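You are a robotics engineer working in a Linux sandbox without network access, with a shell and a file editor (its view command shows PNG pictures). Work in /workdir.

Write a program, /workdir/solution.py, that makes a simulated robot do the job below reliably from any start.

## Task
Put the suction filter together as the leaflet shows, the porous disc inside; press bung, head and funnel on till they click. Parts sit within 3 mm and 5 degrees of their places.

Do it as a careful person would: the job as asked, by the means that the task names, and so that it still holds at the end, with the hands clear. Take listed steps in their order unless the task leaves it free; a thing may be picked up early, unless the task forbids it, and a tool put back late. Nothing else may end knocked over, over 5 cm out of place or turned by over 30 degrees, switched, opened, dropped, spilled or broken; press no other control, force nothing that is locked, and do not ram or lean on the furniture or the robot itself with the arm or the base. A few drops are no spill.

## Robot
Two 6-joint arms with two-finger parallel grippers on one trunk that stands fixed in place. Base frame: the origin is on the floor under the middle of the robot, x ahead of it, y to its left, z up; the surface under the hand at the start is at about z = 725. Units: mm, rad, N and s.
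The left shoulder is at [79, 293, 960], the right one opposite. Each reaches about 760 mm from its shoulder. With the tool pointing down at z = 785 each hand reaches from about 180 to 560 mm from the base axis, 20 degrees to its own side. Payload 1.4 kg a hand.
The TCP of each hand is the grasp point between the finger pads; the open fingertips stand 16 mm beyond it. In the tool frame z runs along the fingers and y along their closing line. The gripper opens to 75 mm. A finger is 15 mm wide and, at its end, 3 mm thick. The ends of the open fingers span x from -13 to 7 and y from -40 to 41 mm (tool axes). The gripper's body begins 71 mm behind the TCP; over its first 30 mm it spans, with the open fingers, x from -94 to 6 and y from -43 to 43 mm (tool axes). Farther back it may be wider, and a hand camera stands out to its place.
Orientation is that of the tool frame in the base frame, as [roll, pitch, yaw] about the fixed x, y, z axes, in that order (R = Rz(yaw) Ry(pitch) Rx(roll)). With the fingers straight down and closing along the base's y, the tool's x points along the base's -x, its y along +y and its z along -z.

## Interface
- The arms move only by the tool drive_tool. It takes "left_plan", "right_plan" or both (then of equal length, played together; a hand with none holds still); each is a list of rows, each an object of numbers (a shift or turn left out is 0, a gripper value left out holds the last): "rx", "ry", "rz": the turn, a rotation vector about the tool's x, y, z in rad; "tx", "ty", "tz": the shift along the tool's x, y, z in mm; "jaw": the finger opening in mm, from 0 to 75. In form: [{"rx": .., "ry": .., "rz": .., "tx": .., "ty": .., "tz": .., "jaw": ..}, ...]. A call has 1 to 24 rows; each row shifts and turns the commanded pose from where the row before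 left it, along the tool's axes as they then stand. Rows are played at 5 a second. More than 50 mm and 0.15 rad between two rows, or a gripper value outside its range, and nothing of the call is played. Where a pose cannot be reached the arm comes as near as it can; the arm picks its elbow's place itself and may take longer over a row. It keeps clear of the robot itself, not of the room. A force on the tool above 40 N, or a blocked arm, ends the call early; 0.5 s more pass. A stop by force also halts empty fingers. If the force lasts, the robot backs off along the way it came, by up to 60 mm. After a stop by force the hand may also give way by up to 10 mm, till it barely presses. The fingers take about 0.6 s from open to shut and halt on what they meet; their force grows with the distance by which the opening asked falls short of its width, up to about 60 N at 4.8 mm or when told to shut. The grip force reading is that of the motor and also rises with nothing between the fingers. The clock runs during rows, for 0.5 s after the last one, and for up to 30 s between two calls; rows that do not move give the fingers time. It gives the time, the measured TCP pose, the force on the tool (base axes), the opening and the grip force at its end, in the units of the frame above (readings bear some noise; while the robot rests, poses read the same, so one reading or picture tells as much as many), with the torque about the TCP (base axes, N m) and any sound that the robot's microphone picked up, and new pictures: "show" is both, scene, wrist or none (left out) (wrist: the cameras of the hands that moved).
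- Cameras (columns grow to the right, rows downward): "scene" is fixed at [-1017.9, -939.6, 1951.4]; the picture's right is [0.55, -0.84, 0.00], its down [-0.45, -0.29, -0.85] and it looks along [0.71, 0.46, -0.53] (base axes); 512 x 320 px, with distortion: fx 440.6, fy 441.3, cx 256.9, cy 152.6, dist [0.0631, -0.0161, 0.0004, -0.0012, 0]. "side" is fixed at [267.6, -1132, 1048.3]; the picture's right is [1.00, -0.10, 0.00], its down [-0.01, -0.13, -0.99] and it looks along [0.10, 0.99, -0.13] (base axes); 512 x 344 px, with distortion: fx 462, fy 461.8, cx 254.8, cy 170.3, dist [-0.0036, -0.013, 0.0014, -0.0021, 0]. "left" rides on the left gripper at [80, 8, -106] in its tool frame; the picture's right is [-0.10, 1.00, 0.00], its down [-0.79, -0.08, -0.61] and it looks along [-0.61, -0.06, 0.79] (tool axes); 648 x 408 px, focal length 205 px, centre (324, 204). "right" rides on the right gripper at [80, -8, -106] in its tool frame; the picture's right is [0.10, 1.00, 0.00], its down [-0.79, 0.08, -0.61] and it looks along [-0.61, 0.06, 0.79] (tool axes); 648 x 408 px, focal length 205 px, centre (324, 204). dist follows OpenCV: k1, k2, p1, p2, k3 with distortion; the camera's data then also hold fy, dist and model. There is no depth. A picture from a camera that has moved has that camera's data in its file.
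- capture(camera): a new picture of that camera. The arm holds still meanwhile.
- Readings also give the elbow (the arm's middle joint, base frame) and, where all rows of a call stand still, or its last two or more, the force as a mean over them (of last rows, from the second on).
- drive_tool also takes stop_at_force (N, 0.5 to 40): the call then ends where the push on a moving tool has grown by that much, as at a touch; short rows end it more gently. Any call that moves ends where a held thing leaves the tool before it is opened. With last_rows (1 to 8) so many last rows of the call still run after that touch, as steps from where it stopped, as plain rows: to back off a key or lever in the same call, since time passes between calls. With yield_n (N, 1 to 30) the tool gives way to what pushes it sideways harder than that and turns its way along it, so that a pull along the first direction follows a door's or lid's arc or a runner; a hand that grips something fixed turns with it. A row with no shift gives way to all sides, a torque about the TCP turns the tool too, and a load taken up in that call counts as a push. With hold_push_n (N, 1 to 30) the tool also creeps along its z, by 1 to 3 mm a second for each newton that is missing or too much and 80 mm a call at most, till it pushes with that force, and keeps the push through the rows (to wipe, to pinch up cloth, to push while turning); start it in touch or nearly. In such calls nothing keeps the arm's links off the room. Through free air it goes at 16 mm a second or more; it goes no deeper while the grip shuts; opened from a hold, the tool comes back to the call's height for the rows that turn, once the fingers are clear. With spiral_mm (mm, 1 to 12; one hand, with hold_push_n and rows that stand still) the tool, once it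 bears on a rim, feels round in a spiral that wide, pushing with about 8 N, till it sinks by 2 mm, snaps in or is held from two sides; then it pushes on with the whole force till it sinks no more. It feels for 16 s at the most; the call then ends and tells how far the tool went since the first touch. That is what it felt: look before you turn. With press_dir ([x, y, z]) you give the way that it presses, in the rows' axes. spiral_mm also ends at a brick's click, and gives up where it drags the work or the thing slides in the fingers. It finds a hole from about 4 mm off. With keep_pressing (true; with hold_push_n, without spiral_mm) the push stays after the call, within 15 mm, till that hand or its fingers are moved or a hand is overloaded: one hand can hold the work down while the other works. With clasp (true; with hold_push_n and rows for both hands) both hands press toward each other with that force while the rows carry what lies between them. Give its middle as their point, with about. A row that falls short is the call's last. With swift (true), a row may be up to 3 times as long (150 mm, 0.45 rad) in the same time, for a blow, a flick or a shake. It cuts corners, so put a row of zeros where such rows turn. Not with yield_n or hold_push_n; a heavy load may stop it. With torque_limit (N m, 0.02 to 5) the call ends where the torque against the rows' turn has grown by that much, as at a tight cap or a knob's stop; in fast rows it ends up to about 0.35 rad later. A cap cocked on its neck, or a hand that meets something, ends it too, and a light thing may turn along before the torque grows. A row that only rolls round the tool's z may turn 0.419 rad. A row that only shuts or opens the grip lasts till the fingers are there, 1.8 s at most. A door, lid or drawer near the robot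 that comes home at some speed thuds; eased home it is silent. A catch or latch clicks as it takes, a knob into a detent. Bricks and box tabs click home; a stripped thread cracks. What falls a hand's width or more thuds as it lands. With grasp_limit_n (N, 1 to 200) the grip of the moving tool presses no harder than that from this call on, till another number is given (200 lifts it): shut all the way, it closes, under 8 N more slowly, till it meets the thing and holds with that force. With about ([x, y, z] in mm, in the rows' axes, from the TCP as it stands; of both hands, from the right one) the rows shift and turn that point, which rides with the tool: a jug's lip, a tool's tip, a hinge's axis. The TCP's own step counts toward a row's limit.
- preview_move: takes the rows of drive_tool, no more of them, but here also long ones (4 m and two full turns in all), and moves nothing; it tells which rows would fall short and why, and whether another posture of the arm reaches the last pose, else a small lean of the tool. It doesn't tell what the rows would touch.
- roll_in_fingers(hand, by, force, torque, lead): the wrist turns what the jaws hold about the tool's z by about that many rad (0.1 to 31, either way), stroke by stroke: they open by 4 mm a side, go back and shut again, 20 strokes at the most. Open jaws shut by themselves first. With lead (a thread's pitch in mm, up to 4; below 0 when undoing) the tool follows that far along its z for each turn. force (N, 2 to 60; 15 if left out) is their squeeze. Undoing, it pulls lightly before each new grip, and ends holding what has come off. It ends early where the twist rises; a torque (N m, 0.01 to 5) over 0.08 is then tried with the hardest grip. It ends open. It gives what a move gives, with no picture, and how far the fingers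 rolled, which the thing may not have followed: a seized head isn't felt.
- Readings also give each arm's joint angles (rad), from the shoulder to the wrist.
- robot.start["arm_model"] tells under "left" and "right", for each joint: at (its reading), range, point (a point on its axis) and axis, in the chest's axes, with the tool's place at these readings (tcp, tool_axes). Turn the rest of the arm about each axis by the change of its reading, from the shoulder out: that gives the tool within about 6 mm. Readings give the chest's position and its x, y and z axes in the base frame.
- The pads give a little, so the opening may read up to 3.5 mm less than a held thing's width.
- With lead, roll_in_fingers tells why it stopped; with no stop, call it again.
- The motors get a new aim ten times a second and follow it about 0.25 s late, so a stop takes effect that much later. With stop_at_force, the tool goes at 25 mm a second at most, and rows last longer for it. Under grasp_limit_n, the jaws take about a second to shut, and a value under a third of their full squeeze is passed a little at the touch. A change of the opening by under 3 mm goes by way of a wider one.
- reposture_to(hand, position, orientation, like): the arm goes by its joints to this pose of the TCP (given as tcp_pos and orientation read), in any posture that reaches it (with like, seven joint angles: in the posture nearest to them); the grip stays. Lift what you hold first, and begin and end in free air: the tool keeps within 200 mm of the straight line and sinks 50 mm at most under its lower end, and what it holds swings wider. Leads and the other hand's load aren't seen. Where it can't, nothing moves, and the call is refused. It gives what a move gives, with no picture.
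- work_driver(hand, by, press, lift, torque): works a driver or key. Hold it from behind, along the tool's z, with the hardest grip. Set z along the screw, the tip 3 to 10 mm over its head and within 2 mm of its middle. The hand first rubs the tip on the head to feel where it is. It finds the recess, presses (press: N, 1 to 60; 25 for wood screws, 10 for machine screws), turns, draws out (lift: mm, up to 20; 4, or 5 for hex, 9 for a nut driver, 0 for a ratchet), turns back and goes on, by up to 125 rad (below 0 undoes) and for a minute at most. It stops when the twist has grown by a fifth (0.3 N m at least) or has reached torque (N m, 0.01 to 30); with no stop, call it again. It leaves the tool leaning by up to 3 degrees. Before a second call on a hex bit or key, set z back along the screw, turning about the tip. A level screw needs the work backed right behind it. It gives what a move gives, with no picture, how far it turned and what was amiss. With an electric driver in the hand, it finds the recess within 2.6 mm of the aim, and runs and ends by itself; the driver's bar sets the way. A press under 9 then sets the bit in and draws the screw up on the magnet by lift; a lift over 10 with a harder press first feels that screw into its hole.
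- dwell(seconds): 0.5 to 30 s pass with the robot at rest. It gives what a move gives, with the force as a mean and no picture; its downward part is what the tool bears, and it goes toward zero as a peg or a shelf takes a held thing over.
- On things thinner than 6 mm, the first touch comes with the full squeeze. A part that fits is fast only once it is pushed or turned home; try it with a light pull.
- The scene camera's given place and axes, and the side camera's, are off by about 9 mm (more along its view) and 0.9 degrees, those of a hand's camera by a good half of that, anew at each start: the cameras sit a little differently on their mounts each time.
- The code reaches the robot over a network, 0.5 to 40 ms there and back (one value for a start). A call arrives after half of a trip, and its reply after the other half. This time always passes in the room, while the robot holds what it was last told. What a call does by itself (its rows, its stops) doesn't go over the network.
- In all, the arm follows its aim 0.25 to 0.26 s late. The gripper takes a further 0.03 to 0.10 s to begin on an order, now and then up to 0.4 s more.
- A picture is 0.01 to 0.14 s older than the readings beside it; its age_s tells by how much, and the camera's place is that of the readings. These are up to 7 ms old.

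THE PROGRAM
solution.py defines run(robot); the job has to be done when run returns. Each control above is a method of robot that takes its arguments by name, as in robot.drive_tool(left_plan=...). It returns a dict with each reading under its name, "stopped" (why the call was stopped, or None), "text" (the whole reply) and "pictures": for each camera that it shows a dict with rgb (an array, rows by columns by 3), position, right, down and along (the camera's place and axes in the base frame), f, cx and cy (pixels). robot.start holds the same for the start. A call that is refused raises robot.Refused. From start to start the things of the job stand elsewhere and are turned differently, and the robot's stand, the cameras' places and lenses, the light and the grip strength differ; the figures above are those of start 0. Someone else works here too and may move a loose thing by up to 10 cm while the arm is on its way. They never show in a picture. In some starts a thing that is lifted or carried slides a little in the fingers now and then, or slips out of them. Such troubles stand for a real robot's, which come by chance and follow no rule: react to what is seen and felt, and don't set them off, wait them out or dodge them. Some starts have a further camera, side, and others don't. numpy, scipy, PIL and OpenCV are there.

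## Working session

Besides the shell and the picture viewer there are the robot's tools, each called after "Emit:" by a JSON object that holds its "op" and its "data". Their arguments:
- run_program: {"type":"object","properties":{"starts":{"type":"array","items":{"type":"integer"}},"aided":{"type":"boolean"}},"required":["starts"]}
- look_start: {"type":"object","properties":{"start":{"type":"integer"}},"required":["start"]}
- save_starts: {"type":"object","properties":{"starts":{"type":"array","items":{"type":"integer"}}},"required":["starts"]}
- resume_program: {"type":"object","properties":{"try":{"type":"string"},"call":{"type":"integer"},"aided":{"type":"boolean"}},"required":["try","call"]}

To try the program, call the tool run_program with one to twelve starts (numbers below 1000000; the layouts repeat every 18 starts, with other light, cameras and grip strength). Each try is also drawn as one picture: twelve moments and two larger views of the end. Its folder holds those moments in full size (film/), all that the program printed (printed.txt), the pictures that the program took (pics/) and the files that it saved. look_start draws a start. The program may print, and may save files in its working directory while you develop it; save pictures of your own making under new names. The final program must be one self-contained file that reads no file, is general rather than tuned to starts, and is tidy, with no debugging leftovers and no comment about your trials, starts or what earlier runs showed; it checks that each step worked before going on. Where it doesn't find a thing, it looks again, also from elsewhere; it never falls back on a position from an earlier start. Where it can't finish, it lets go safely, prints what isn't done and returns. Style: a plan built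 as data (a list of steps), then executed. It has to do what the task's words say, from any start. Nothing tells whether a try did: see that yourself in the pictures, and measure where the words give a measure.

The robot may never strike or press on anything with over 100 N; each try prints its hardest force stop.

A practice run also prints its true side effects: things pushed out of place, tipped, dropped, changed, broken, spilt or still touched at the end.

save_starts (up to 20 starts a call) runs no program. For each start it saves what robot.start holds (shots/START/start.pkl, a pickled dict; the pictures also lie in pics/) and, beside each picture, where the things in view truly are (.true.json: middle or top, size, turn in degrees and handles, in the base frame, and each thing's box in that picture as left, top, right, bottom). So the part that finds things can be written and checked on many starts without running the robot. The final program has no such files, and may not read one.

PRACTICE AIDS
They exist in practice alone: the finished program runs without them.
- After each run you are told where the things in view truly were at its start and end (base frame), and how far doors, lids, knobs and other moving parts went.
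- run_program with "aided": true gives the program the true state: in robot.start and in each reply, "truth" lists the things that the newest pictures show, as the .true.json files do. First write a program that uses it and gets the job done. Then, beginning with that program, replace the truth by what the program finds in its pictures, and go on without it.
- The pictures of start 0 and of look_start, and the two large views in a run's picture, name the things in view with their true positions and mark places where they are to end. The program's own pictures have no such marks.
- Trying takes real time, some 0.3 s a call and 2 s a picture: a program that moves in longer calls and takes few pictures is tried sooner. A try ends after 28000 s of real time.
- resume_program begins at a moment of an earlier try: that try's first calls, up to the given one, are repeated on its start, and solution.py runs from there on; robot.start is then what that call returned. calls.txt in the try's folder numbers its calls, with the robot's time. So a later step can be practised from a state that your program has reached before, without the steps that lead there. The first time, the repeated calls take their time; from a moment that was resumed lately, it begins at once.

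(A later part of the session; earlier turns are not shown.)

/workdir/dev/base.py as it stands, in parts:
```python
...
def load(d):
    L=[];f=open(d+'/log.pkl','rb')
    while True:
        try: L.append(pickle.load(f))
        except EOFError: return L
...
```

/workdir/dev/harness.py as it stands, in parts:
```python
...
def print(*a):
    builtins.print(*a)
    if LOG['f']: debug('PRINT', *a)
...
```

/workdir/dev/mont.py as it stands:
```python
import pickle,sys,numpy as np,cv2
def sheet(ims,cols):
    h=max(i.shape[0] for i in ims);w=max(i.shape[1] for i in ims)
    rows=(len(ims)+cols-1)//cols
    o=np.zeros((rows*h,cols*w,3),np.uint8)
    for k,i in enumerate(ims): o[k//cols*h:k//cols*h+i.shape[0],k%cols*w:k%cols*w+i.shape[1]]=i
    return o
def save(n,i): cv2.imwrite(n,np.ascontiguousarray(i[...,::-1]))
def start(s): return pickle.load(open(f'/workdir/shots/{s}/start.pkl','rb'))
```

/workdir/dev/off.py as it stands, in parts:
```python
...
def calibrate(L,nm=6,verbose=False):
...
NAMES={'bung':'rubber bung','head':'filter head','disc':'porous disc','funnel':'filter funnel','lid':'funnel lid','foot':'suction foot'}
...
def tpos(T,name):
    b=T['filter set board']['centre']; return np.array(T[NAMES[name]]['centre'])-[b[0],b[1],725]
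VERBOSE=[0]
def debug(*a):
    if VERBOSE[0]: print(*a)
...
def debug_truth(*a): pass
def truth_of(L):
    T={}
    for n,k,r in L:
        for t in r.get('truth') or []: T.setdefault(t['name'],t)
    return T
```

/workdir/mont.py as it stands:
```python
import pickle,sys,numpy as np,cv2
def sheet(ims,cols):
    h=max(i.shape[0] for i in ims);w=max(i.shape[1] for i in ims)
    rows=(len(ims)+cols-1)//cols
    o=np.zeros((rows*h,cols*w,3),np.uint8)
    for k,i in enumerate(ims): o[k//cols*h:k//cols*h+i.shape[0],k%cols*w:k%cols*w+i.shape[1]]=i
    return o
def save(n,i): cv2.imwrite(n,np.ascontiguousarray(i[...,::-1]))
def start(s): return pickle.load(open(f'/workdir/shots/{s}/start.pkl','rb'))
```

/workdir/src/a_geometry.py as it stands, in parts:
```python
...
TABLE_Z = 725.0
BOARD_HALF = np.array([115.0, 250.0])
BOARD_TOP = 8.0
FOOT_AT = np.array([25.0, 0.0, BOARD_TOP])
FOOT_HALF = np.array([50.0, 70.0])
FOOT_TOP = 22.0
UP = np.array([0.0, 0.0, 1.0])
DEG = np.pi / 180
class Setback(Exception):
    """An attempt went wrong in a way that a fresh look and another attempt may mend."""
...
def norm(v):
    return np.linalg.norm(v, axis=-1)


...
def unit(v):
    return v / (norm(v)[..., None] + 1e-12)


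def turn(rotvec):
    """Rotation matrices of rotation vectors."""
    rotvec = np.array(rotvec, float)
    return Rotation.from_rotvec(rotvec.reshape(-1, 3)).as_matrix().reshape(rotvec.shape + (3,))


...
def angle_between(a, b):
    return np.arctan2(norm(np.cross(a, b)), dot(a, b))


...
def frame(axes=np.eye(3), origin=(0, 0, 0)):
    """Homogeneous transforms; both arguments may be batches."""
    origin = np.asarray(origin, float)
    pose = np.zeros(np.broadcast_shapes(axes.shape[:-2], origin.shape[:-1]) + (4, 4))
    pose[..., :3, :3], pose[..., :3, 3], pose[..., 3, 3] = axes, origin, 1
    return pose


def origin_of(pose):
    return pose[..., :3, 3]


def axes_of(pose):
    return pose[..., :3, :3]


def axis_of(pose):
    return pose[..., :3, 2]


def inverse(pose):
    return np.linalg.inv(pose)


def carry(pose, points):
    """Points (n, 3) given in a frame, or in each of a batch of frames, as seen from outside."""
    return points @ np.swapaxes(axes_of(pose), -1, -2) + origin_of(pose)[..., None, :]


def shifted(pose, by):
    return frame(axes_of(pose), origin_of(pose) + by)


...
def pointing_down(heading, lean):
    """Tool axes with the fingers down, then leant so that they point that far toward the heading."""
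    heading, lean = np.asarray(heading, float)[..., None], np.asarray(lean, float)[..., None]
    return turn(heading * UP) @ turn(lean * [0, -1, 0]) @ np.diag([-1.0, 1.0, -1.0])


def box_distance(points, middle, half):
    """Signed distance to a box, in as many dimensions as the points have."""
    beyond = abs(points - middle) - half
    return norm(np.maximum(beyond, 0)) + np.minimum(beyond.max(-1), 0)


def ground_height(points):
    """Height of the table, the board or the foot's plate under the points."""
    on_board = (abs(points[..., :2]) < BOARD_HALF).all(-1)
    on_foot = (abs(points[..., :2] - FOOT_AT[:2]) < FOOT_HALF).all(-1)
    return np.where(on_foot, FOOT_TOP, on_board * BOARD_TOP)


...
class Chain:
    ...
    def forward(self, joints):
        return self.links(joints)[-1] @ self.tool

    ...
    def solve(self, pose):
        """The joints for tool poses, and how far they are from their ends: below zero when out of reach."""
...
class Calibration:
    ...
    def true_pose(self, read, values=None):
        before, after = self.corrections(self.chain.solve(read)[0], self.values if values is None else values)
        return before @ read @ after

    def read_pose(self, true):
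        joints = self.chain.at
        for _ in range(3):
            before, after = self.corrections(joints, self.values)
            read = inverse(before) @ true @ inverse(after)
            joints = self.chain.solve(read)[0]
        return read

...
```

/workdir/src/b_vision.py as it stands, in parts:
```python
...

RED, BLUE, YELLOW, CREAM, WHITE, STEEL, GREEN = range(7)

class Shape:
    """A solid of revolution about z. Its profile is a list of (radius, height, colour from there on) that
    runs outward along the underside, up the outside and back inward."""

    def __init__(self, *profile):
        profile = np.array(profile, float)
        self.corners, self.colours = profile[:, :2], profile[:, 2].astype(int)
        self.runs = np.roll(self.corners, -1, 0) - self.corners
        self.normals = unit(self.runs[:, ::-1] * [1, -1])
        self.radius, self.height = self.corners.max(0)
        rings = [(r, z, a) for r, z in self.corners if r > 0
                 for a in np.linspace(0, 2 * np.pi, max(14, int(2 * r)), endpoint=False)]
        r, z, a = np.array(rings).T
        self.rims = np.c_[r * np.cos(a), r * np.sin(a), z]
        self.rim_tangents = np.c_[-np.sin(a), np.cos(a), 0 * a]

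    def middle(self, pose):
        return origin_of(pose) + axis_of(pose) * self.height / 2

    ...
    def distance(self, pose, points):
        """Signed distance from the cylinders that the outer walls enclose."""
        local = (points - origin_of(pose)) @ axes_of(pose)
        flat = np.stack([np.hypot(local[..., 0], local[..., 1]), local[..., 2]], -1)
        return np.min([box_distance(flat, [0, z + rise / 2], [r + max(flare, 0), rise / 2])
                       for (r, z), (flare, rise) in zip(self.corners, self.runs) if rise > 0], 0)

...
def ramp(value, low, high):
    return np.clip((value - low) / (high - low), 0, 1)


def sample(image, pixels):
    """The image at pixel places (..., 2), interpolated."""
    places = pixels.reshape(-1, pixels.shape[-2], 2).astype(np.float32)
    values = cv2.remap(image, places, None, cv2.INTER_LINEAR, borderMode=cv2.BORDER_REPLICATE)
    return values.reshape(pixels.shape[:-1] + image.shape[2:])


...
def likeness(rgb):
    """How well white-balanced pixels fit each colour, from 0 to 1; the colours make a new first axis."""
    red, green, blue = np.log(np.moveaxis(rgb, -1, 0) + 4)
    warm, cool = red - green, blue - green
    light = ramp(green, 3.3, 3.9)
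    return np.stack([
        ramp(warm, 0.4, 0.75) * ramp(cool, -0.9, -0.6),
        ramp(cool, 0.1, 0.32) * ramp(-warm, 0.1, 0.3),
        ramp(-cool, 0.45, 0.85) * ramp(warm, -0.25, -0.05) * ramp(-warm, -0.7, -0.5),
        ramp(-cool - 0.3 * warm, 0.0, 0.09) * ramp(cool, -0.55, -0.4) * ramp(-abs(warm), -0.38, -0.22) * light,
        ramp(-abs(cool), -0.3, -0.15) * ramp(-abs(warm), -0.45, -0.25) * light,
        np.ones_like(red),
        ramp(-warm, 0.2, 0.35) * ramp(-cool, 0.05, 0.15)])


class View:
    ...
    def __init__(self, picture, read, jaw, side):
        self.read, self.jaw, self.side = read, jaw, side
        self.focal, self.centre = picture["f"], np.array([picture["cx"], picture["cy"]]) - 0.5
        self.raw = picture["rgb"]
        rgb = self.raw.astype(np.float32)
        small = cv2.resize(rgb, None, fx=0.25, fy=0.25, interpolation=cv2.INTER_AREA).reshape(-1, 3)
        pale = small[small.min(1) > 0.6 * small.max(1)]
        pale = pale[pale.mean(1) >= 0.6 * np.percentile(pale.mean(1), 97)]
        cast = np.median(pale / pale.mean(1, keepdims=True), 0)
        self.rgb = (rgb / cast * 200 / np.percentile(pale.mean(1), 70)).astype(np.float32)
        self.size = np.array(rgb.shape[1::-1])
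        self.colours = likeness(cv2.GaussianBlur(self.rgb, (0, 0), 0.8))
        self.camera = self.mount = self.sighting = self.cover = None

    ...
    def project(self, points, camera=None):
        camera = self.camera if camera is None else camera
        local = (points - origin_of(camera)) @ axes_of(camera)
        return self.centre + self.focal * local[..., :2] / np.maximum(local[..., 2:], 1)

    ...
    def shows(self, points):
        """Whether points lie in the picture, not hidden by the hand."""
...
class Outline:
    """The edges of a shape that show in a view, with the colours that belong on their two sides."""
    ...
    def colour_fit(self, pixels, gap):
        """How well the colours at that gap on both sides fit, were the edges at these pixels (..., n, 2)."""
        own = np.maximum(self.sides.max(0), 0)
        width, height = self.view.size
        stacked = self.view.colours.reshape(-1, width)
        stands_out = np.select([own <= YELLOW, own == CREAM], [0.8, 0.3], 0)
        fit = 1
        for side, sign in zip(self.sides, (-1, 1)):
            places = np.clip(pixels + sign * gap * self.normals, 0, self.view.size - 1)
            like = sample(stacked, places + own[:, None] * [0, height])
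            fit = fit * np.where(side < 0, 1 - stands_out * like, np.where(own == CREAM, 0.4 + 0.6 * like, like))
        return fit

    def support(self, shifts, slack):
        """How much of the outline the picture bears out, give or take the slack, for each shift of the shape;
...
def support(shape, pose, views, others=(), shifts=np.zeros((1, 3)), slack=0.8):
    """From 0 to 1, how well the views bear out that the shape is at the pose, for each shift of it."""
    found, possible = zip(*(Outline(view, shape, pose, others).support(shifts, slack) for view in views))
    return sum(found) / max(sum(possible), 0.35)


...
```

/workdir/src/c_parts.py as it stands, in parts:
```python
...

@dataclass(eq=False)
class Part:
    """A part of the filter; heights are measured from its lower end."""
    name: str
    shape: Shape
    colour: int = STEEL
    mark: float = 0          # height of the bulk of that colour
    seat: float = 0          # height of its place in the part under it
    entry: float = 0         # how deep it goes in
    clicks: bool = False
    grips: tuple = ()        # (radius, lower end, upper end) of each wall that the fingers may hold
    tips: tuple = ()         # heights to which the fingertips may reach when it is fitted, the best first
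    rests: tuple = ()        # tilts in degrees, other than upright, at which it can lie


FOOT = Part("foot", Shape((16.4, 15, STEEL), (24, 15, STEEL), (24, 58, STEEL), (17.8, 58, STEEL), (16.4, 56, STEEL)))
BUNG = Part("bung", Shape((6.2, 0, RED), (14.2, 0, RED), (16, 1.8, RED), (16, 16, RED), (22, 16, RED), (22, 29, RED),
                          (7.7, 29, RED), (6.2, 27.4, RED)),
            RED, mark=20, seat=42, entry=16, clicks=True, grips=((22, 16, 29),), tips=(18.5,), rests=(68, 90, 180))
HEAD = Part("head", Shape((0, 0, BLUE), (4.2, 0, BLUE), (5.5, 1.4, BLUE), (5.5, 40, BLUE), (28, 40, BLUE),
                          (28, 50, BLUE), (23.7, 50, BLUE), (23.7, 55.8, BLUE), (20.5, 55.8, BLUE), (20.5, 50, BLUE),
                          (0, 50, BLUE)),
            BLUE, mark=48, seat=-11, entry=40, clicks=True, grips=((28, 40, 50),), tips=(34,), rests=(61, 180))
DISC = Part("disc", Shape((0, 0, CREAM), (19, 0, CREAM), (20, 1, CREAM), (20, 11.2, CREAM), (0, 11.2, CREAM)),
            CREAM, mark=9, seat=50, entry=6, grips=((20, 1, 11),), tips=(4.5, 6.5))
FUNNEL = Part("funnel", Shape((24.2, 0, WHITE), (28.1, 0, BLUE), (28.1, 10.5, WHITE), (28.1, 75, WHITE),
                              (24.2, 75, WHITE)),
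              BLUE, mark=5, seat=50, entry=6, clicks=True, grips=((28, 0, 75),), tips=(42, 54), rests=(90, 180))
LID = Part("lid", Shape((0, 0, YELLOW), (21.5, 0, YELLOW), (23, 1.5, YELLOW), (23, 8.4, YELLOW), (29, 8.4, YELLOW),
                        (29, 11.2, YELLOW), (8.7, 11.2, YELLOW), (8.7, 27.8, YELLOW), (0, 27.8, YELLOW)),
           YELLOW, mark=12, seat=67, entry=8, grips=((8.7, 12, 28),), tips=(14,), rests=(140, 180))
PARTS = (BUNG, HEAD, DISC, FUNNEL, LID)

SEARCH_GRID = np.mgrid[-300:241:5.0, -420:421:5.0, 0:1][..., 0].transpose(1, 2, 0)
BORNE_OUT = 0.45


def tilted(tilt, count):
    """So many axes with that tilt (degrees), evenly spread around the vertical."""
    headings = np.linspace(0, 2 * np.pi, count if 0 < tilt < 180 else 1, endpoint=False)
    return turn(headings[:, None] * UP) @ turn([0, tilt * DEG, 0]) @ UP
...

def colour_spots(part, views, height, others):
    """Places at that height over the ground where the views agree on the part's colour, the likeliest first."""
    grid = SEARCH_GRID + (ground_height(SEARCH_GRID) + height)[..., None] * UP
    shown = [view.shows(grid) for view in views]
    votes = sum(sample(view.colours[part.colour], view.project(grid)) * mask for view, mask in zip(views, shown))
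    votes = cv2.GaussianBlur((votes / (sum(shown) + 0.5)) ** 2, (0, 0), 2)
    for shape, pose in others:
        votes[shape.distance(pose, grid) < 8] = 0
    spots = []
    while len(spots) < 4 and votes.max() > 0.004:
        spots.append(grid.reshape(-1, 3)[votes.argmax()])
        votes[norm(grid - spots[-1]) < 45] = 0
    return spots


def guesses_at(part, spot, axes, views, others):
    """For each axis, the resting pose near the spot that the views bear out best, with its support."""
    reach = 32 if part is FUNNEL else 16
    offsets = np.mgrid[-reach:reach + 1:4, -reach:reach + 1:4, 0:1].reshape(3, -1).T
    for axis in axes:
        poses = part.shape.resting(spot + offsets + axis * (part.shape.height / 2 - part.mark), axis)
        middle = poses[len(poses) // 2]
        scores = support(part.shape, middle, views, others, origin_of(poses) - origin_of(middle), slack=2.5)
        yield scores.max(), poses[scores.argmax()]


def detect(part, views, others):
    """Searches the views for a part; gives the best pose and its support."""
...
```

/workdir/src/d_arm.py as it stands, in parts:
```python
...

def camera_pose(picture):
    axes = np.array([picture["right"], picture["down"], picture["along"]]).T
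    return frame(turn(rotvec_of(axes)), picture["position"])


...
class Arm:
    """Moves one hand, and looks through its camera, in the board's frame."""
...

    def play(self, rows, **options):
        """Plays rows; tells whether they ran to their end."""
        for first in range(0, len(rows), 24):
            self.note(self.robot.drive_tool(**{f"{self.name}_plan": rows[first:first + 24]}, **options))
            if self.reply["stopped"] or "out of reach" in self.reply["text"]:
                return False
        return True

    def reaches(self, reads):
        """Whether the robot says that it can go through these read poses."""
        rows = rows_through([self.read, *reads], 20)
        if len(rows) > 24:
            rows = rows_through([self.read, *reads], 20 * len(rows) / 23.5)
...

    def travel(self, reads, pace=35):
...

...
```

View /workdir/v/a.png

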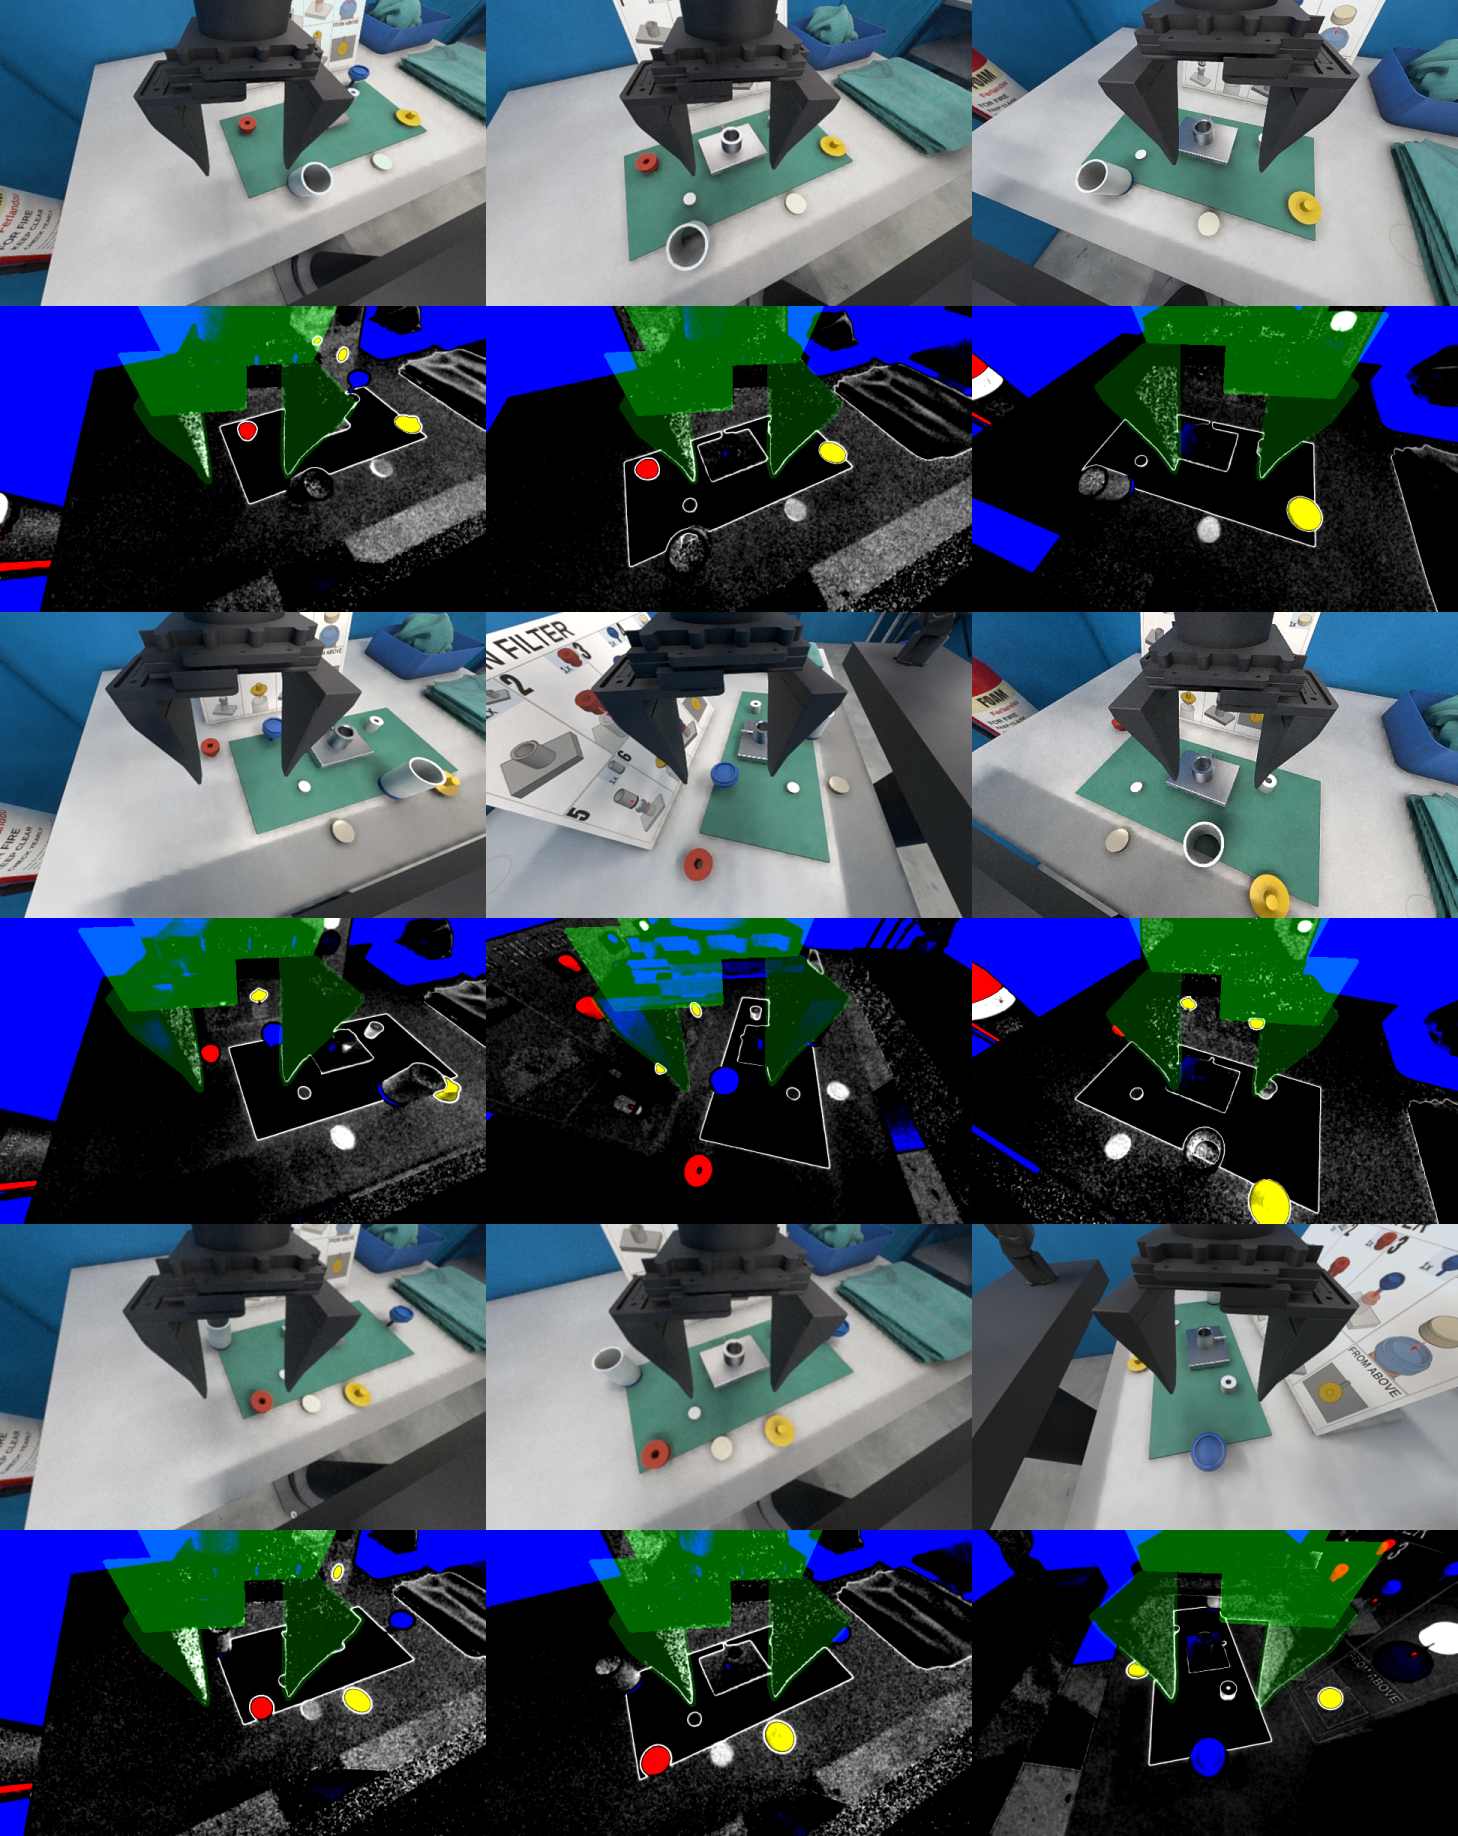

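```bash
cd /workdir/dev && cat > t8.py <<'E'
from off import *
FIX=[(FOOT.shape,frame(origin=FOOT_AT))]
runs=sys.argv[1:] or [f'008_start{s}' for s in (0,1,2,4,5,6,7,8,9,10,12,15)]+[f'004_start{s}' for s in (3,11,13,14)]
if len(runs)==1: VERBOSE[0]=1
for d in runs:
    L=load('../runs/'+d); L=L[:-4] if d[:3]=='004' else L
    V,C,b=calibrate(L); T=truth_of(L); views=V['left'][:5]+V['right'][:5]
    others=list(FIX); out=[]
    for part in (BUNG,LID,HEAD,FUNNEL,DISC):
        t=time.time(); p,sc=detect(part,views,others)
        if p is None: out.append(part.name+' NONE'); continue
        e=part.shape.middle(p)-tpos(T,part.name); tl=angle_between(axis_of(p),UP)/DEG-T[NAMES[part.name]]['tilt']
        out.append(f"{part.name} {sc:.2f} e{norm(e):.1f} t{tl:.0f} {time.time()-t:.1f}s"+(' BAD' if norm(e)>4 or abs(tl)>8 else ''))
        if sc>BORNE_OUT: others.append((part.shape,p))
    print(d,' | '.join(out))
E
python t8.py
```

```text
008_start0 bung 0.78 e2.1 t1 1.6s | lid 0.77 e0.5 t1 1.3s | head 0.81 e1.4 t0 1.2s | funnel 0.40 e404.8 t74 2.0s BAD | disc 0.68 e1.1 t1 0.3s
008_start1 bung 0.86 e1.9 t1 1.6s | lid 0.85 e0.5 t0 1.3s | head 0.79 e0.7 t1 1.4s | funnel 0.29 e586.7 t-7 2.2s BAD | disc 0.79 e1.3 t1 0.3s
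008_start2 bung 0.82 e1.9 t1 1.6s | lid 0.83 e0.4 t1 1.3s | head 0.82 e1.6 t0 1.3s | funnel 0.35 e319.2 t98 2.2s BAD | disc 0.83 e0.7 t1 0.3s
008_start4 bung 0.80 e1.6 t0 1.6s | lid 0.85 e0.2 t1 1.3s | head 0.87 e1.2 t0 1.3s | funnel 0.32 e745.3 t80 2.1s BAD | disc 0.83 e1.1 t1 0.2s
008_start5 bung 0.40 e3.3 t-4 1.6s | lid 0.83 e1.7 t0 1.2s | head 0.66 e1.5 t0 1.6s | funnel 0.34 e518.0 t13 2.6s BAD | disc 0.82 e1.2 t3 0.3s
008_start6 bung 0.79 e1.7 t1 1.8s | lid 0.76 e0.7 t1 1.3s | head 0.84 e1.3 t0 1.6s | funnel 0.44 e255.5 t93 2.7s BAD | disc 0.88 e0.8 t1 0.3s
008_start7 bung 0.59 e1.2 t-2 1.8s | lid 0.77 e0.5 t1 1.4s | head 0.79 e0.8 t1 1.4s | funnel 0.33 e762.1 t87 2.2s BAD | disc 0.83 e0.7 t2 0.3s
008_start8 bung 0.80 e1.4 t-1 1.6s | lid 0.83 e0.9 t2 1.2s | head 0.53 e0.8 t0 1.3s | funnel 0.30 e754.4 t92 2.3s BAD | disc 0.78 e1.0 t-0 0.3s
008_start9 bung 0.76 e1.8 t1 1.6s | lid 0.59 e0.4 t2 1.2s | head 0.73 e1.9 t0 1.5s | funnel 0.62 e141.5 t88 2.5s BAD | disc 0.75 e0.6 t1 0.3s
008_start10 bung 0.82 e1.1 t1 1.6s | lid 0.87 e1.7 t1 1.2s | head 0.63 e1.5 t1 1.5s | funnel 0.35 e668.9 t91 2.5s BAD | disc 0.76 e1.2 t-0 0.2s
008_start12 bung 0.73 e2.3 t4 1.5s | lid 0.66 e1.0 t1 1.2s | head 0.71 e0.8 t1 1.2s | funnel 0.37 e659.9 t85 1.9s BAD | disc 0.72 e1.2 t1 0.2s
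008_start15 bung 0.83 e2.2 t0 1.6s | lid 0.80 e0.7 t0 1.2s | head 0.54 e1.2 t0 1.3s | funnel 0.26 e567.5 t84 1.9s BAD | disc 0.79 e0.8 t1 0.2s
004_start3 bung 0.83 e1.7 t1 1.6s | lid 0.85 e0.7 t3 1.2s | head 0.73 e0.4 t1 1.2s | funnel 0.33 e262.6 t88 2.0s BAD | disc 0.78 e0.3 t2 0.3s
004_start11 bung 0.82 e0.4 t0 1.3s | lid 0.84 e1.0 t1 1.2s | head 0.86 e0.9 t1 1.5s | funnel 0.36 e231.4 t9 2.5s BAD | disc 0.75 e1.7 t-0 0.2s
004_start13 bung 0.77 e1.5 t0 1.6s | lid 0.90 e0.9 t2 1.2s | head 0.75 e0.8 t1 1.3s | funnel 0.27 e319.9 t92 2.2s BAD | disc 0.75 e0.4 t1 0.3s
004_start14 bung 0.91 e1.2 t0 1.6s | lid 0.85 e0.9 t2 1.3s | head 0.91 e0.7 t0 1.3s | funnel 0.24 e501.8 t179 2.0s BAD | disc 0.76 e1.0 t0 0.3s
```

```bash
cd /workdir && python - <<'E'
import re
p='src/b_vision.py'; s=open(p).read()
s=s.replace("RED, BLUE, YELLOW, CREAM, WHITE, STEEL, GREEN = range(7)","RED, BLUE, YELLOW, CREAM, WHITE, STEEL, GREEN, NAVY = range(8)")
s=s.replace("""        ramp(-warm, 0.2, 0.35) * ramp(-cool, 0.05, 0.15)])
""","""        ramp(-warm, 0.2, 0.35) * ramp(-cool, 0.05, 0.15),
        ramp(cool, 0.05, 0.2) * ramp(-warm, 0.05, 0.2)])
""")
s=s.replace("""        self.colours = likeness(cv2.GaussianBlur(self.rgb, (0, 0), 0.8))
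""","""        self.colours = likeness(cv2.GaussianBlur(self.rgb, (0, 0), 0.8))
""")
s=s.replace("stands_out = np.select([own <= YELLOW, own == CREAM], [0.8, 0.3], 0)","stands_out = np.select([(own <= YELLOW) | (own == NAVY), own == CREAM], [0.8, 0.3], 0)")
s=s.replace("""            like = sample(stacked, places + own[:, None] * [0, height])
""","""            like = sample(stacked, places + np.where(side < 0, own, side)[:, None] * [0, height])
""")
open(p,'w').write(s)
p='src/c_parts.py'; s=open(p).read()
s=s.replace("(28.1, 0, BLUE)","(28.1, 0, NAVY)").replace("BLUE, mark=5","NAVY, mark=5")
a=s.index("def colour_spots"); b=s.index("def guesses_at")
s=s[:a]+'''def colour_spots(part, views, height, others):
    """Places at that height over the ground where the views agree on the part's colour, the likeliest first."""
    grid = SEARCH_GRID + (ground_height(SEARCH_GRID) + height)[..., None] * UP
    votes, voters = 0, 1
    for view in views:
        colour, shown = view.colours[part.colour], view.shows(grid)
        if part.colour == NAVY:
            colour = colour * (cv2.dilate(cv2.erode(colour, np.ones((11, 11))), np.ones((21, 21))) < 0.2)
        votes += np.sqrt(cv2.GaussianBlur(sample(colour, view.project(grid)) ** 2 * shown, (0, 0), 2.5))
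        voters += cv2.GaussianBlur(1.0 * shown, (0, 0), 2.5)
    votes = votes / voters
    for shape, pose in others:
        votes[shape.distance(pose, grid) < 8] = 0
    spots = []
    while len(spots) < 5 and votes.max() > 0.03:
        spots.append(grid.reshape(-1, 3)[votes.argmax()])
        votes[(norm(grid - spots[-1]) < 45) | (votes < 0.3 * votes.max())] = 0
    return spots


'''+s[b:]
open(p,'w').write(s)
E
cd dev; python t8.py
```

```text
008_start0 bung 0.78 e2.1 t1 0.8s | lid 0.77 e0.5 t1 1.0s | head 0.81 e1.4 t0 1.5s | funnel 0.87 e1.1 t0 3.1s | disc 0.68 e1.1 t1 0.3s
008_start1 bung 0.86 e1.9 t1 0.8s | lid 0.85 e0.5 t0 0.8s | head 0.79 e0.7 t1 1.7s | funnel 0.88 e0.3 t2 2.6s | disc 0.79 e1.3 t1 0.3s
008_start2 bung 0.82 e1.9 t1 0.9s | lid 0.83 e0.4 t1 0.7s | head 0.82 e1.6 t0 1.4s | funnel 0.96 e1.2 t0 2.6s | disc 0.83 e0.7 t1 0.3s
008_start4 bung 0.80 e1.6 t0 0.7s | lid 0.85 e0.2 t1 0.7s | head 0.87 e1.2 t0 1.4s | funnel 0.89 e1.3 t0 2.5s | disc 0.83 e1.1 t1 0.3s
008_start5 bung 0.42 e7.6 t-3 1.2s BAD | lid 0.83 e1.7 t0 1.0s | head 0.66 e1.5 t0 1.6s | funnel 0.90 e2.2 t0 2.8s | disc 0.82 e1.2 t3 0.2s
008_start6 bung 0.79 e1.7 t1 0.9s | lid 0.76 e0.7 t1 1.0s | head 0.84 e1.3 t0 1.5s | funnel 0.80 e1.0 t1 2.7s | disc 0.88 e0.8 t1 0.3s
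008_start7 bung 0.59 e1.2 t-2 0.7s | lid 0.77 e0.5 t1 0.7s | head 0.79 e0.9 t1 1.3s | funnel 0.91 e1.2 t-0 2.3s | disc 0.83 e0.7 t2 0.3s
008_start8 bung 0.80 e1.4 t-1 0.8s | lid 0.83 e0.9 t2 1.0s | head 0.53 e0.8 t0 1.5s | funnel 0.76 e1.9 t0 2.7s | disc 0.78 e1.0 t-0 0.3s
008_start9 bung 0.76 e1.9 t1 0.8s | lid 0.59 e0.4 t2 1.0s | head 0.73 e1.9 t0 1.6s | funnel 0.75 e2.9 t0 3.1s | disc 0.75 e0.6 t1 0.3s
008_start10 bung 0.82 e1.1 t1 0.7s | lid 0.87 e1.7 t1 0.8s | head 0.63 e1.5 t1 1.7s | funnel 0.82 e1.6 t0 3.0s | disc 0.76 e1.2 t-0 0.3s
008_start12 bung 0.73 e2.3 t4 0.8s | lid 0.66 e1.0 t1 0.6s | head 0.71 e0.8 t1 1.4s | funnel 0.70 e2.5 t0 2.9s | disc 0.72 e1.2 t1 0.4s
008_start15 bung 0.83 e2.2 t0 1.3s | lid 0.80 e0.7 t0 1.1s | head 0.54 e1.2 t0 1.8s | funnel 0.92 e0.5 t-0 3.2s | disc 0.79 e0.8 t1 0.3s
004_start3 bung 0.83 e1.7 t1 0.8s | lid 0.85 e0.7 t3 1.1s | head 0.73 e0.4 t1 1.6s | funnel 0.44 e179.8 t92 2.6s BAD | disc 0.78 e0.3 t2 0.3s
004_start11 bung 0.82 e0.4 t0 0.9s | lid 0.84 e1.0 t1 1.0s | head 0.86 e0.9 t1 1.9s | funnel 0.95 e1.5 t0 3.4s | disc 0.75 e1.7 t-0 0.3s
004_start13 bung 0.77 e1.5 t0 1.3s | lid 0.90 e0.9 t2 1.0s | head 0.75 e0.8 t1 1.7s | funnel 0.92 e1.8 t0 4.4s | disc 0.75 e0.4 t1 0.3s
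004_start14 bung 0.91 e1.2 t0 1.4s | lid 0.85 e0.9 t2 1.3s | head 0.91 e0.7 t0 1.7s | funnel 0.87 e0.9 t0 3.8s | disc 0.76 e1.0 t0 0.4s
```

```bash
cd /workdir && python - <<'E'
p='src/c_parts.py'; s=open(p).read()
a=s.index("@dataclass(eq=False)"); b=s.index("SEARCH_GRID =")
s=s[:a]+'''@dataclass(eq=False)
class Part:
    """A part of the filter; heights are measured from its lower end."""
    name: str
    shape: Shape
    base: "Part" = None      # the part that it goes on
    seat: float = 0          # the height of its place on that part
    entry: float = 0         # how far the two overlap
    clicks: bool = False
    colour: int = STEEL      # the colour by which it is found
    mark: float = 0          # the height of the bulk of that colour
    grips: tuple = ()        # (radius, height of the fingertips) for fitting it, the best first
    waist: tuple = ()        # (radius, height) where it can be held from any side
    rests: tuple = ()        # the tilts, in degrees, at which it can lie when not upright


FOOT = Part("foot", Shape((16.4, 15, STEEL), (24, 15), (24, 58), (17.8, 58), (16.4, 56)))
BUNG = Part("bung", Shape((6.2, 0, RED), (14.2, 0), (16, 1.8), (16, 16), (22, 16), (22, 29), (7.7, 29), (6.2, 27.4)),
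            base=FOOT, seat=42, entry=16, clicks=True, colour=RED, mark=20,
            grips=((22, 18.5),), waist=(22, 22), rests=(68, 90, 180))
HEAD = Part("head", Shape((0, 0, BLUE), (4.2, 0), (5.5, 1.4), (5.5, 40), (28, 40), (28, 50), (23.7, 50), (23.7, 55.8),
                          (20.5, 55.8), (20.5, 50), (0, 50)),
            base=BUNG, seat=-11, entry=40, clicks=True, colour=BLUE, mark=48,
            grips=((28, 34),), waist=(28, 45), rests=(61, 180))
DISC = Part("disc", Shape((0, 0, CREAM), (19, 0), (20, 1), (20, 11.2), (0, 11.2)),
            base=HEAD, seat=50, entry=6, colour=CREAM, mark=9, grips=((20, 4.5), (20, 6.5)), waist=(20, 6))
FUNNEL = Part("funnel", Shape((24.2, 0, WHITE), (28.1, 0, NAVY), (28.1, 10.5, WHITE), (28.1, 75), (24.2, 75)),
              base=HEAD, seat=50, entry=6, clicks=True, colour=NAVY, mark=5,
              grips=((28, 42), (28, 56)), waist=(28, 37), rests=(90, 180))
LID = Part("lid", Shape((0, 0, YELLOW), (21.5, 0), (23, 1.5), (23, 8.4), (29, 8.4), (29, 11.2), (8.7, 11.2),
                        (8.7, 27.8), (0, 27.8)),
           base=FUNNEL, seat=67, entry=8, colour=YELLOW, mark=12,
           grips=((8.7, 14),), waist=(29, 10), rests=(140, 180))
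PARTS = (BUNG, LID, HEAD, FUNNEL, DISC)


def post(radius, height):
    return Shape((0, 0, WHITE), (radius, 0), (radius, height), (0, height))


# The two rests that are fixed to the board, and the foot's nozzle.
FIXTURES = [(post(13, 12), frame(origin=(-55, 125, BOARD_TOP))), (post(17, 28), frame(origin=(55, -135, BOARD_TOP))),
            (post(7, 32), frame(turn([0, np.pi / 2, 0]), FOOT_AT + [23, 0, 30]))]

'''+s[b:]
open(p,'w').write(s)
p='src/b_vision.py'; s=open(p).read()
s=s.replace('''    """A solid of revolution about z. Its profile is a list of (radius, height, colour from there on) that
    runs outward along the underside, up the outside and back inward."""

    def __init__(self, *profile):
        profile = np.array(profile, float)
        self.corners, self.colours = profile[:, :2], profile[:, 2].astype(int)
''','''    """A solid of revolution about z. Its profile is a list of (radius, height), with the colour where a new
    one begins, that runs outward along the underside, up the outside and back inward."""

    def __init__(self, *profile):
        self.corners = np.array([corner[:2] for corner in profile], float)
        self.colours = np.zeros(len(profile), int)
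        for index, corner in enumerate(profile):
            if len(corner) > 2:
                self.colours[index:] = corner[2]
''')
open(p,'w').write(s)
E
cat > src/e_bench.py <<'E'
# ------------------------------------------------------------------------------------------------- bench

LEAFLET_FRONT = 160.0
LEAFLET_SLOPE = 0.45
SHELF = (np.array([0.0, 0.0, 845.0]), np.array([150.0, 600.0, 45.0]))

# Tool poses for looking over the table: x in the base frame, y outward from the board's middle, z, and the
# heading (toward the middle) and lean in degrees.
LOOKOUTS = ((320, 280, 940, 5, 0), (340, 90, 950, 15, 12), (420, 200, 930, 20, 15), (270, 150, 940, 50, -5),
            (380, 350, 930, 60, 5), (300, 200, 950, -35, 5))
REST = (260, 400, 980)


class Bench:
    """The arms, and what is known of the things before them."""

    def __init__(self, robot):
        self.arms = [Arm(robot, "left"), Arm(robot, "right")]
        self.board = frame(origin=(450, 0, TABLE_Z))
        self.poses = {FOOT: frame(origin=FOOT_AT)}
        self.fitted = [FOOT]
        self.views = []

    def things(self, *without):
        return FIXTURES + [(part.shape, pose) for part, pose in self.poses.items() if part not in without]

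    def seat_of(self, part):
        return self.poses[part.base] @ frame(origin=part.seat * UP)

    def distance(self, points, *without):
        """How far points are from the table, the things on it, the robot's shelf and the room round the board."""
        front = max(LEAFLET_FRONT, *(part.shape.middle(pose)[0] + part.shape.radius + 3
                                     for part, pose in self.poses.items()))
        x, y, z = np.moveaxis(points, -1, 0)
        gaps = np.min([z, box_distance(points, 0, np.r_[BOARD_HALF, BOARD_TOP]),
                       box_distance(points, FOOT_AT * [1, 1, 0], np.r_[FOOT_HALF, FOOT_TOP]),
                       box_distance(carry(self.board, points), *SHELF),
                       np.maximum(0.9 * (front + LEAFLET_SLOPE * z - x), z - 275),
                       np.maximum(y + 400, z - 50)], 0)
        for shape, pose in self.things(*without):
            near = norm(points - shape.middle(pose)) < 125
            gaps[near] = np.minimum(gaps[near], shape.distance(pose, points[near]))
        return gaps

    def clearance(self, arm, tools, joints, jaw, *without):
        """How much room an arm, and what it holds, has in each of these poses."""
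        points, radii = arm.bulk(tools, joints, jaw)
        return (self.distance(points, *without) - radii).min(-1)

    def route(self, arm, goal, floor):
        """Read poses that lead clear of everything to the goal, as low as may be but crossing above the floor."""
        best, best_room = None, -12.0
        jaw = arm.jaw
        for height in floor + np.arange(0, 261, 20):
            for inward in (0, 0.5):
                vias = [arm.pose, arm.raised(arm.pose, height, inward), arm.raised(goal, height, inward), goal]
                corners, slack = arm.chain.solve(arm.calibration.read_pose(np.array(vias)))
                if slack[1:].min() < 0.02:
                    continue
                joints = np.vstack([np.linspace(start, end, 2 + int(abs(end - start).max() / 0.03))
                                    for start, end in zip(corners, corners[1:])])
                reads = arm.chain.forward(joints)
                tools = arm.calibration.true_pose(reads)
                room = self.clearance(arm, tools, joints, jaw, arm.held)
                if arm.held:
                    load = carry(tools @ arm.hold, arm.held.shape.rims[::5])
                    room = np.minimum(room, self.distance(load, arm.held).min(-1))
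                wanted = np.min([room[end] - 2 + 0.15 * norm(origin_of(tools) - origin_of(tools[end]))
                                 for end in (0, -1)], 0)
                spare = (room - np.minimum(wanted, 20)).min()
                if spare >= 0 and arm.reaches(reads):
                    debug("route", arm.name, height, inward, room.min().round(1), len(reads))
                    return reads
                if best_room < spare < 0 and room.min() > min(room[0], room[-1], 7) - 2:
                    best, best_room = reads, spare
        debug("tight route", arm.name, best_room)
        if best is None or not arm.reaches(best):
            raise Setback(f"the {arm.name} arm has no clear way")
        return best

    def go(self, arm, goal, floor=0.0):
        """Takes an arm to a tool pose, having sent the other one out of its way."""
        for other in self.arms:
            if other is not arm:
                self.park(other)
        arm.travel(self.route(arm, goal, floor), pace=22 if arm.held else 35)

    def park(self, arm):
        rest = inverse(self.board) @ frame(pointing_down(0, 5 * DEG), np.multiply(REST, [1, arm.side, 1]))
        if norm(origin_of(arm.pose) - origin_of(rest)) > 40:
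            arm.travel(self.route(arm, rest, OVER_ALL))

    def lookouts(self):
        for x, y, z, heading, lean in LOOKOUTS:
            for arm in self.arms:
                place = (x, origin_of(self.board)[1] + arm.side * y, z)
                pose = inverse(self.board) @ frame(pointing_down(-arm.side * heading * DEG, lean * DEG), place)
                yield arm, arm.raised(pose, 0)

    def look(self, arm):
        """Takes a view, and forgets the loose parts that it shows to be gone from their places."""
        view = arm.look()
        for part in PARTS:
            if part in self.poses and part not in self.fitted and not arm.held and self.is_gone(part, view):
                print(f"The {part.name} is no longer where it was.")
                self.forget(part)
        self.views = self.views[-9:] + [view]
        return view

    def is_gone(self, part, view):
        pose = self.poses[part]
        if norm(origin_of(pose) - origin_of(view.camera)) > 420 or not view.shows(part.shape.middle(pose)):
            return False
        shifts = np.mgrid[-3:4:3, -3:4:3, 0:1].reshape(3, -1).T
        found, possible = Outline(view, part.shape, pose, self.things(part)).support(shifts, 2.0)
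        debug("  check", part.name, round(found.max() / max(possible, 0.01), 2), round(possible, 2))
        return possible > 0.4 and found.max() < 0.3 * possible

    def forget(self, part):
        self.poses.pop(part, None)
        self.views = []

    def recognise(self):
        """Looks for the missing parts in the recent views; gives the places of the doubtful finds."""
        doubts = []
        for part in PARTS:
            if part not in self.poses and self.views:
                pose, score = detect(part, self.views, self.things())
                debug("detected", part.name, round(score, 2))
                if score > SURE:
                    self.poses[part] = pose
                    debug_truth("found", part, pose)
                elif score > DOUBTFUL:
                    doubts.append(part.shape.middle(pose))
        return doubts

    def look_at(self, place):
        """Looks down at a place from close by, with the nearer arm."""
        waists = carry(inverse(self.board), np.array([arm.chain.points[0] for arm in self.arms]))
        nearer = norm(waists - place).argmin()
        arm, outward = self.arms[nearer], unit((place - waists[nearer]) * [1, 1, 0])
        distance = norm((place - waists[nearer])[:2])
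        spot = place * [1, 1, 0] + outward * (np.clip(distance - 40, 230, 470) - distance)
        spot[2] = 230 if norm((spot - FOOT_AT)[:2]) < 170 and FUNNEL in self.fitted else 150
        self.go(arm, arm.raised(frame(pointing_down(np.arctan2(outward[1], outward[0]), 0), spot), 0), OVER_ALL)
        self.look(arm)

    def find_all(self, needed):
        """Looks round till the places of all parts are known, or at least that of the needed one."""
        lookouts, visited = self.lookouts(), []
        while True:
            doubts = [place for place in self.recognise() if all(norm(place - other) > 40 for other in visited)]
            if all(part in self.poses for part in PARTS):
                return
            try:
                if doubts and len(visited) < 6:
                    visited.append(doubts[0])
                    self.look_at(doubts[0])
                else:
                    arm, pose = next(lookouts)
                    self.go(arm, pose, OVER_ALL)
                    self.look(arm)
            except Setback as setback:
                print(f"Looking from elsewhere, as {setback}.")
            except StopIteration:
                if needed in self.poses:
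                    return
                raise Setback(f"the {needed.name} is nowhere to be seen") from None
E
python - <<'E'
p='/workdir/src/c_parts.py'; s=open(p).read()
s=s.replace("BORNE_OUT = 0.45\n","SURE, DOUBTFUL = 0.58, 0.3\n")
open(p,'w').write(s)
p='/workdir/src/d_arm.py'; s=open(p).read()
s=s.replace('''

def camera_pose''','''
OVER_ALL = 115.0
HOVER = 45.0


def hand_bulk(jaw, side):
    """Balls (x, y, z, radius) in tool axes that stand for the hand; far from the fingertips they have a margin."""
    balls = []
    for z in (16, 10, 3, -4, -12, -22, -32, -42, -52, -62):
        far, thickness = np.interp(z, [-62, -41, 16], [-90, -55, -7.3]), np.interp(z, [-52, -12, 16], [25, 7.5, 3])
        balls += [(x, sign * (jaw / 2 + y), z, 0.08 * (16 - z)) for sign in (-1, 1) for y in (0, thickness)
                  for x in np.linspace(5.3, far, 2 + int(-far / 20))]
    balls += [(x, y, -88, 25) for x in (-78, -44, -10) for y in (-30, 0, 30)]
    balls += [(-44, 0, -130, 42), (-44, 0, -170, 45), (90, 9 * side, -120, 27), (92, 9 * side, -150, 22),
              (45, 5 * side, -150, 25)]
    return np.array(balls, float)


def camera_pose''',1)
s=s.replace('''    def play(self''','''    def bulk(self, tools, joints, jaw):
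        """Centres and radii of balls that stand for the hand, wrist and forearm at these tool poses and joints."""
        hand, (_, _, elbow, wrist, motor, _) = hand_bulk(jaw, self.side), self.chain.points
        links = self.chain.links(joints)
        stand = tools @ inverse(links[5] @ self.chain.tool)
        centres = [carry(tools, hand[:, :3]), carry(stand @ links[2], np.linspace(elbow, wrist, 5)[1:]),
                   carry(stand @ links[3], np.array([motor, motor + 30 * self.chain.axes[4]]))]
        return np.concatenate(centres, -2), np.r_[hand[:, 3], [45] * 6]

    def raised(self, pose, height, inward=0.0):
        """The tool pose lifted to at least that height and, by a share, toward the middle of the board;
        where the arm can't reach that, the tool leans outward."""
        x, _, z = origin_of(pose)
        pose = shifted(pose, [-inward * x, 0, max(height - z, 0)])
        outward = unit((origin_of(pose) - carry(self.calibration.base, self.chain.points[:1])[0]) * [1, 1, 0])
        options = frame(turn(np.arange(0, 61, 3)[:, None] * DEG * np.cross(outward, UP)) @ axes_of(pose),
                        origin_of(pose))
        return options[np.argmax(self.chain.solve(self.calibration.read_pose(options))[1] > 0.05)]

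    def play(self''')
open(p,'w').write(s)
E
cat > dev/t9.py <<'E'
from off import *
O=pickle.load(open('../runs/007_start3/self.pkl','rb'))
class R: start=start(3)
a=Arm(R,'left')
for y,z,t,yaw,hi,o in O:
    T=frame(pointing_down(yaw*DEG,t*DEG),[hi,y,z])[None]; q,sl=a.chain.solve(T); p,r=a.bulk(T,q,75); d=box_distance(p,*SHELF)[0]-r
    print(y,z,t,yaw,hi,sl.round(2),d.min().round(1),d.argmin()-len(r),p[0,d.argmin()],o[o.find('('):][:70])
E
cd dev; python t9.py
```

```text
100 745 -30 30 174.0 [0.73] -21.4 -9 [153.96  98.82 893.92] (row 14: the arm would meet the robot's body; short by 3.0 mm and 0.0 
100 745 -30 0 140.0 [0.88] -23.1 -9 [122.06 109.   893.92] (row 11: the arm would meet the robot's body; short by 5.0 mm and 0.0 
100 745 -30 -30 174.0 [0.62] -13.5 -9 [162.96 116.77 893.92] (row 14: the arm would meet the robot's body; short by 5.0 mm and 0.0 
100 745 -30 -60 204.0 [0.51] 6.8 -38 [163.08  45.88 801.34] (row 9: the arm would meet the robot's body; short by 5.0 mm and 0.0 r
100 745 -30 -90 224.0 [0.58] 5.3 -38 [161.5   73.59 801.34] (row 9: the arm would meet the robot's body; short by 5.0 mm and 0.0 r
100 745 -30 -120 248.0 [0.83] -8.6 -10 [186.45  -6.61 870.22] (row 9: the arm would meet the robot's body; short by 4.0 mm and 0.0 r
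100 745 0 30 250.0 [0.77] -9.4 -9 [167.56  62.79 865.  ] (row 6: the arm would meet the robot's body; short by 4.0 mm and 0.017
100 745 0 0 256.0 [0.88] -11.0 -9 [166. 109. 865.] (row 12: the arm would meet the robot's body; short by 5.0 mm and 0.0 
100 745 0 -30 244.0 [0.89] -6.4 -9 [170.56 152.79 865.  ] (row 8: the arm would meet the robot's body; short by 4.0 mm and 0.0 r
100 745 0 -60 218.0 [0.82] 3.8 -9 [180.79 182.44 865.  ] (row 11: the arm would meet the robot's body; short by 5.0 mm and 0.0 
100 745 0 -90 226.0 [0.8] 7.3 -38 [163.5 105.3 807. ] (row 8: the arm would meet the robot's body; short by 3.0 mm and 0.0 r
100 745 0 -120 262.0 [0.82] 6.6 -33 [162.87  53.31 807.  ] (row 12: the arm would meet the robot's body; short by 4.0 mm and 0.0 
100 745 25 30 296.0 [0.76] -7.6 -8 [164.39  34.41 842.07] (row 13: the arm would meet the robot's body; short by 4.0 mm and 0.0 
100 745 25 0 306.0 [0.69] -12.8 -8 [159.23 109.   842.07] (row 6: the arm would meet the robot's body; short by 4.0 mm and 0.0 r
100 745 25 -30 270.0 [0.51] -24.6 -8 [147.39 181.18 842.07] h
100 745 25 -60 234.0 [0.41] -3.6 -8 [168.41 231.61 842.07] (row 13: the arm would meet the robot's body; short by 3.0 mm and 0.0 
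100 745 25 -90 226.0 [0.45] 7.3 -37 [163.5  113.73 807.01] (row 8: the arm would meet the robot's body; short by 3.0 mm and 0.0 r
100 745 25 -120 246.0 [0.64] 8.0 -33 [164.19  83.3  839.23] (row 10: the arm would meet the robot's body; short by 4.0 mm and 0.0 
100 700 0 0 264.0 [0.91] -3.0 -9 [174. 109. 820.] (row 8: the arm would meet the robot's body; short by 4.0 mm and 0.0 r
100 780 0 0 170.0 [0.64] -17.0 -9 [ 80. 109. 900.] (row 6: the arm would meet the robot's body; short by 3.0 mm and 0.0 r
100 820 0 0 150.0 [0.65] -11.5 -44 [144.7  62.5 882. ] h
100 860 0 0 168.0 [0.72] 9.0 -96 [162.7  62.5 892. ] (row 6: the arm would meet the robot's body; short by 5.0 mm and 0.0 r
100 900 0 0 110 [0.53] -6.0 -156 [104.7  62.5 884. ] h
0 745 0 0 256.0 [0.94] -11.0 -9 [166.   9. 865.] (row 12: the arm would meet the robot's body; short by 4.0 mm and 0.0 
200 745 0 0 256.0 [0.64] -11.0 -9 [166. 209. 865.] (row 12: the arm would meet the robot's body; short by 4.0 mm and 0.0 
300 745 0 0 256.0 [0.56] -11.0 -9 [166. 309. 865.] (row 13: the arm would meet the robot's body; short by 4.0 mm and 0.0 
400 745 0 0 256.0 [0.64] -11.0 -9 [166. 409. 865.] (row 15: the arm would meet the robot's body; short by 4.0 mm and 0.0 
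100 745 45 0 310.0 [0.46] -8.0 -8 [138.88 109.   786.01] (row 4: the arm would meet the robot's body; short by 19.0 mm and 0.08
100 745 45 -135 224.0 [0.16] 9.6 -33 [165.81 130.19 852.48] (row 12: the arm would meet the robot's body; short by 5.0 mm and 0.0 
100 745 -30 -140 280.0 [0.8] -9.3 -10 [185.7   20.87 870.22] (row 15: the arm would meet the robot's body; short by 5.0 mm and 0.0 
```

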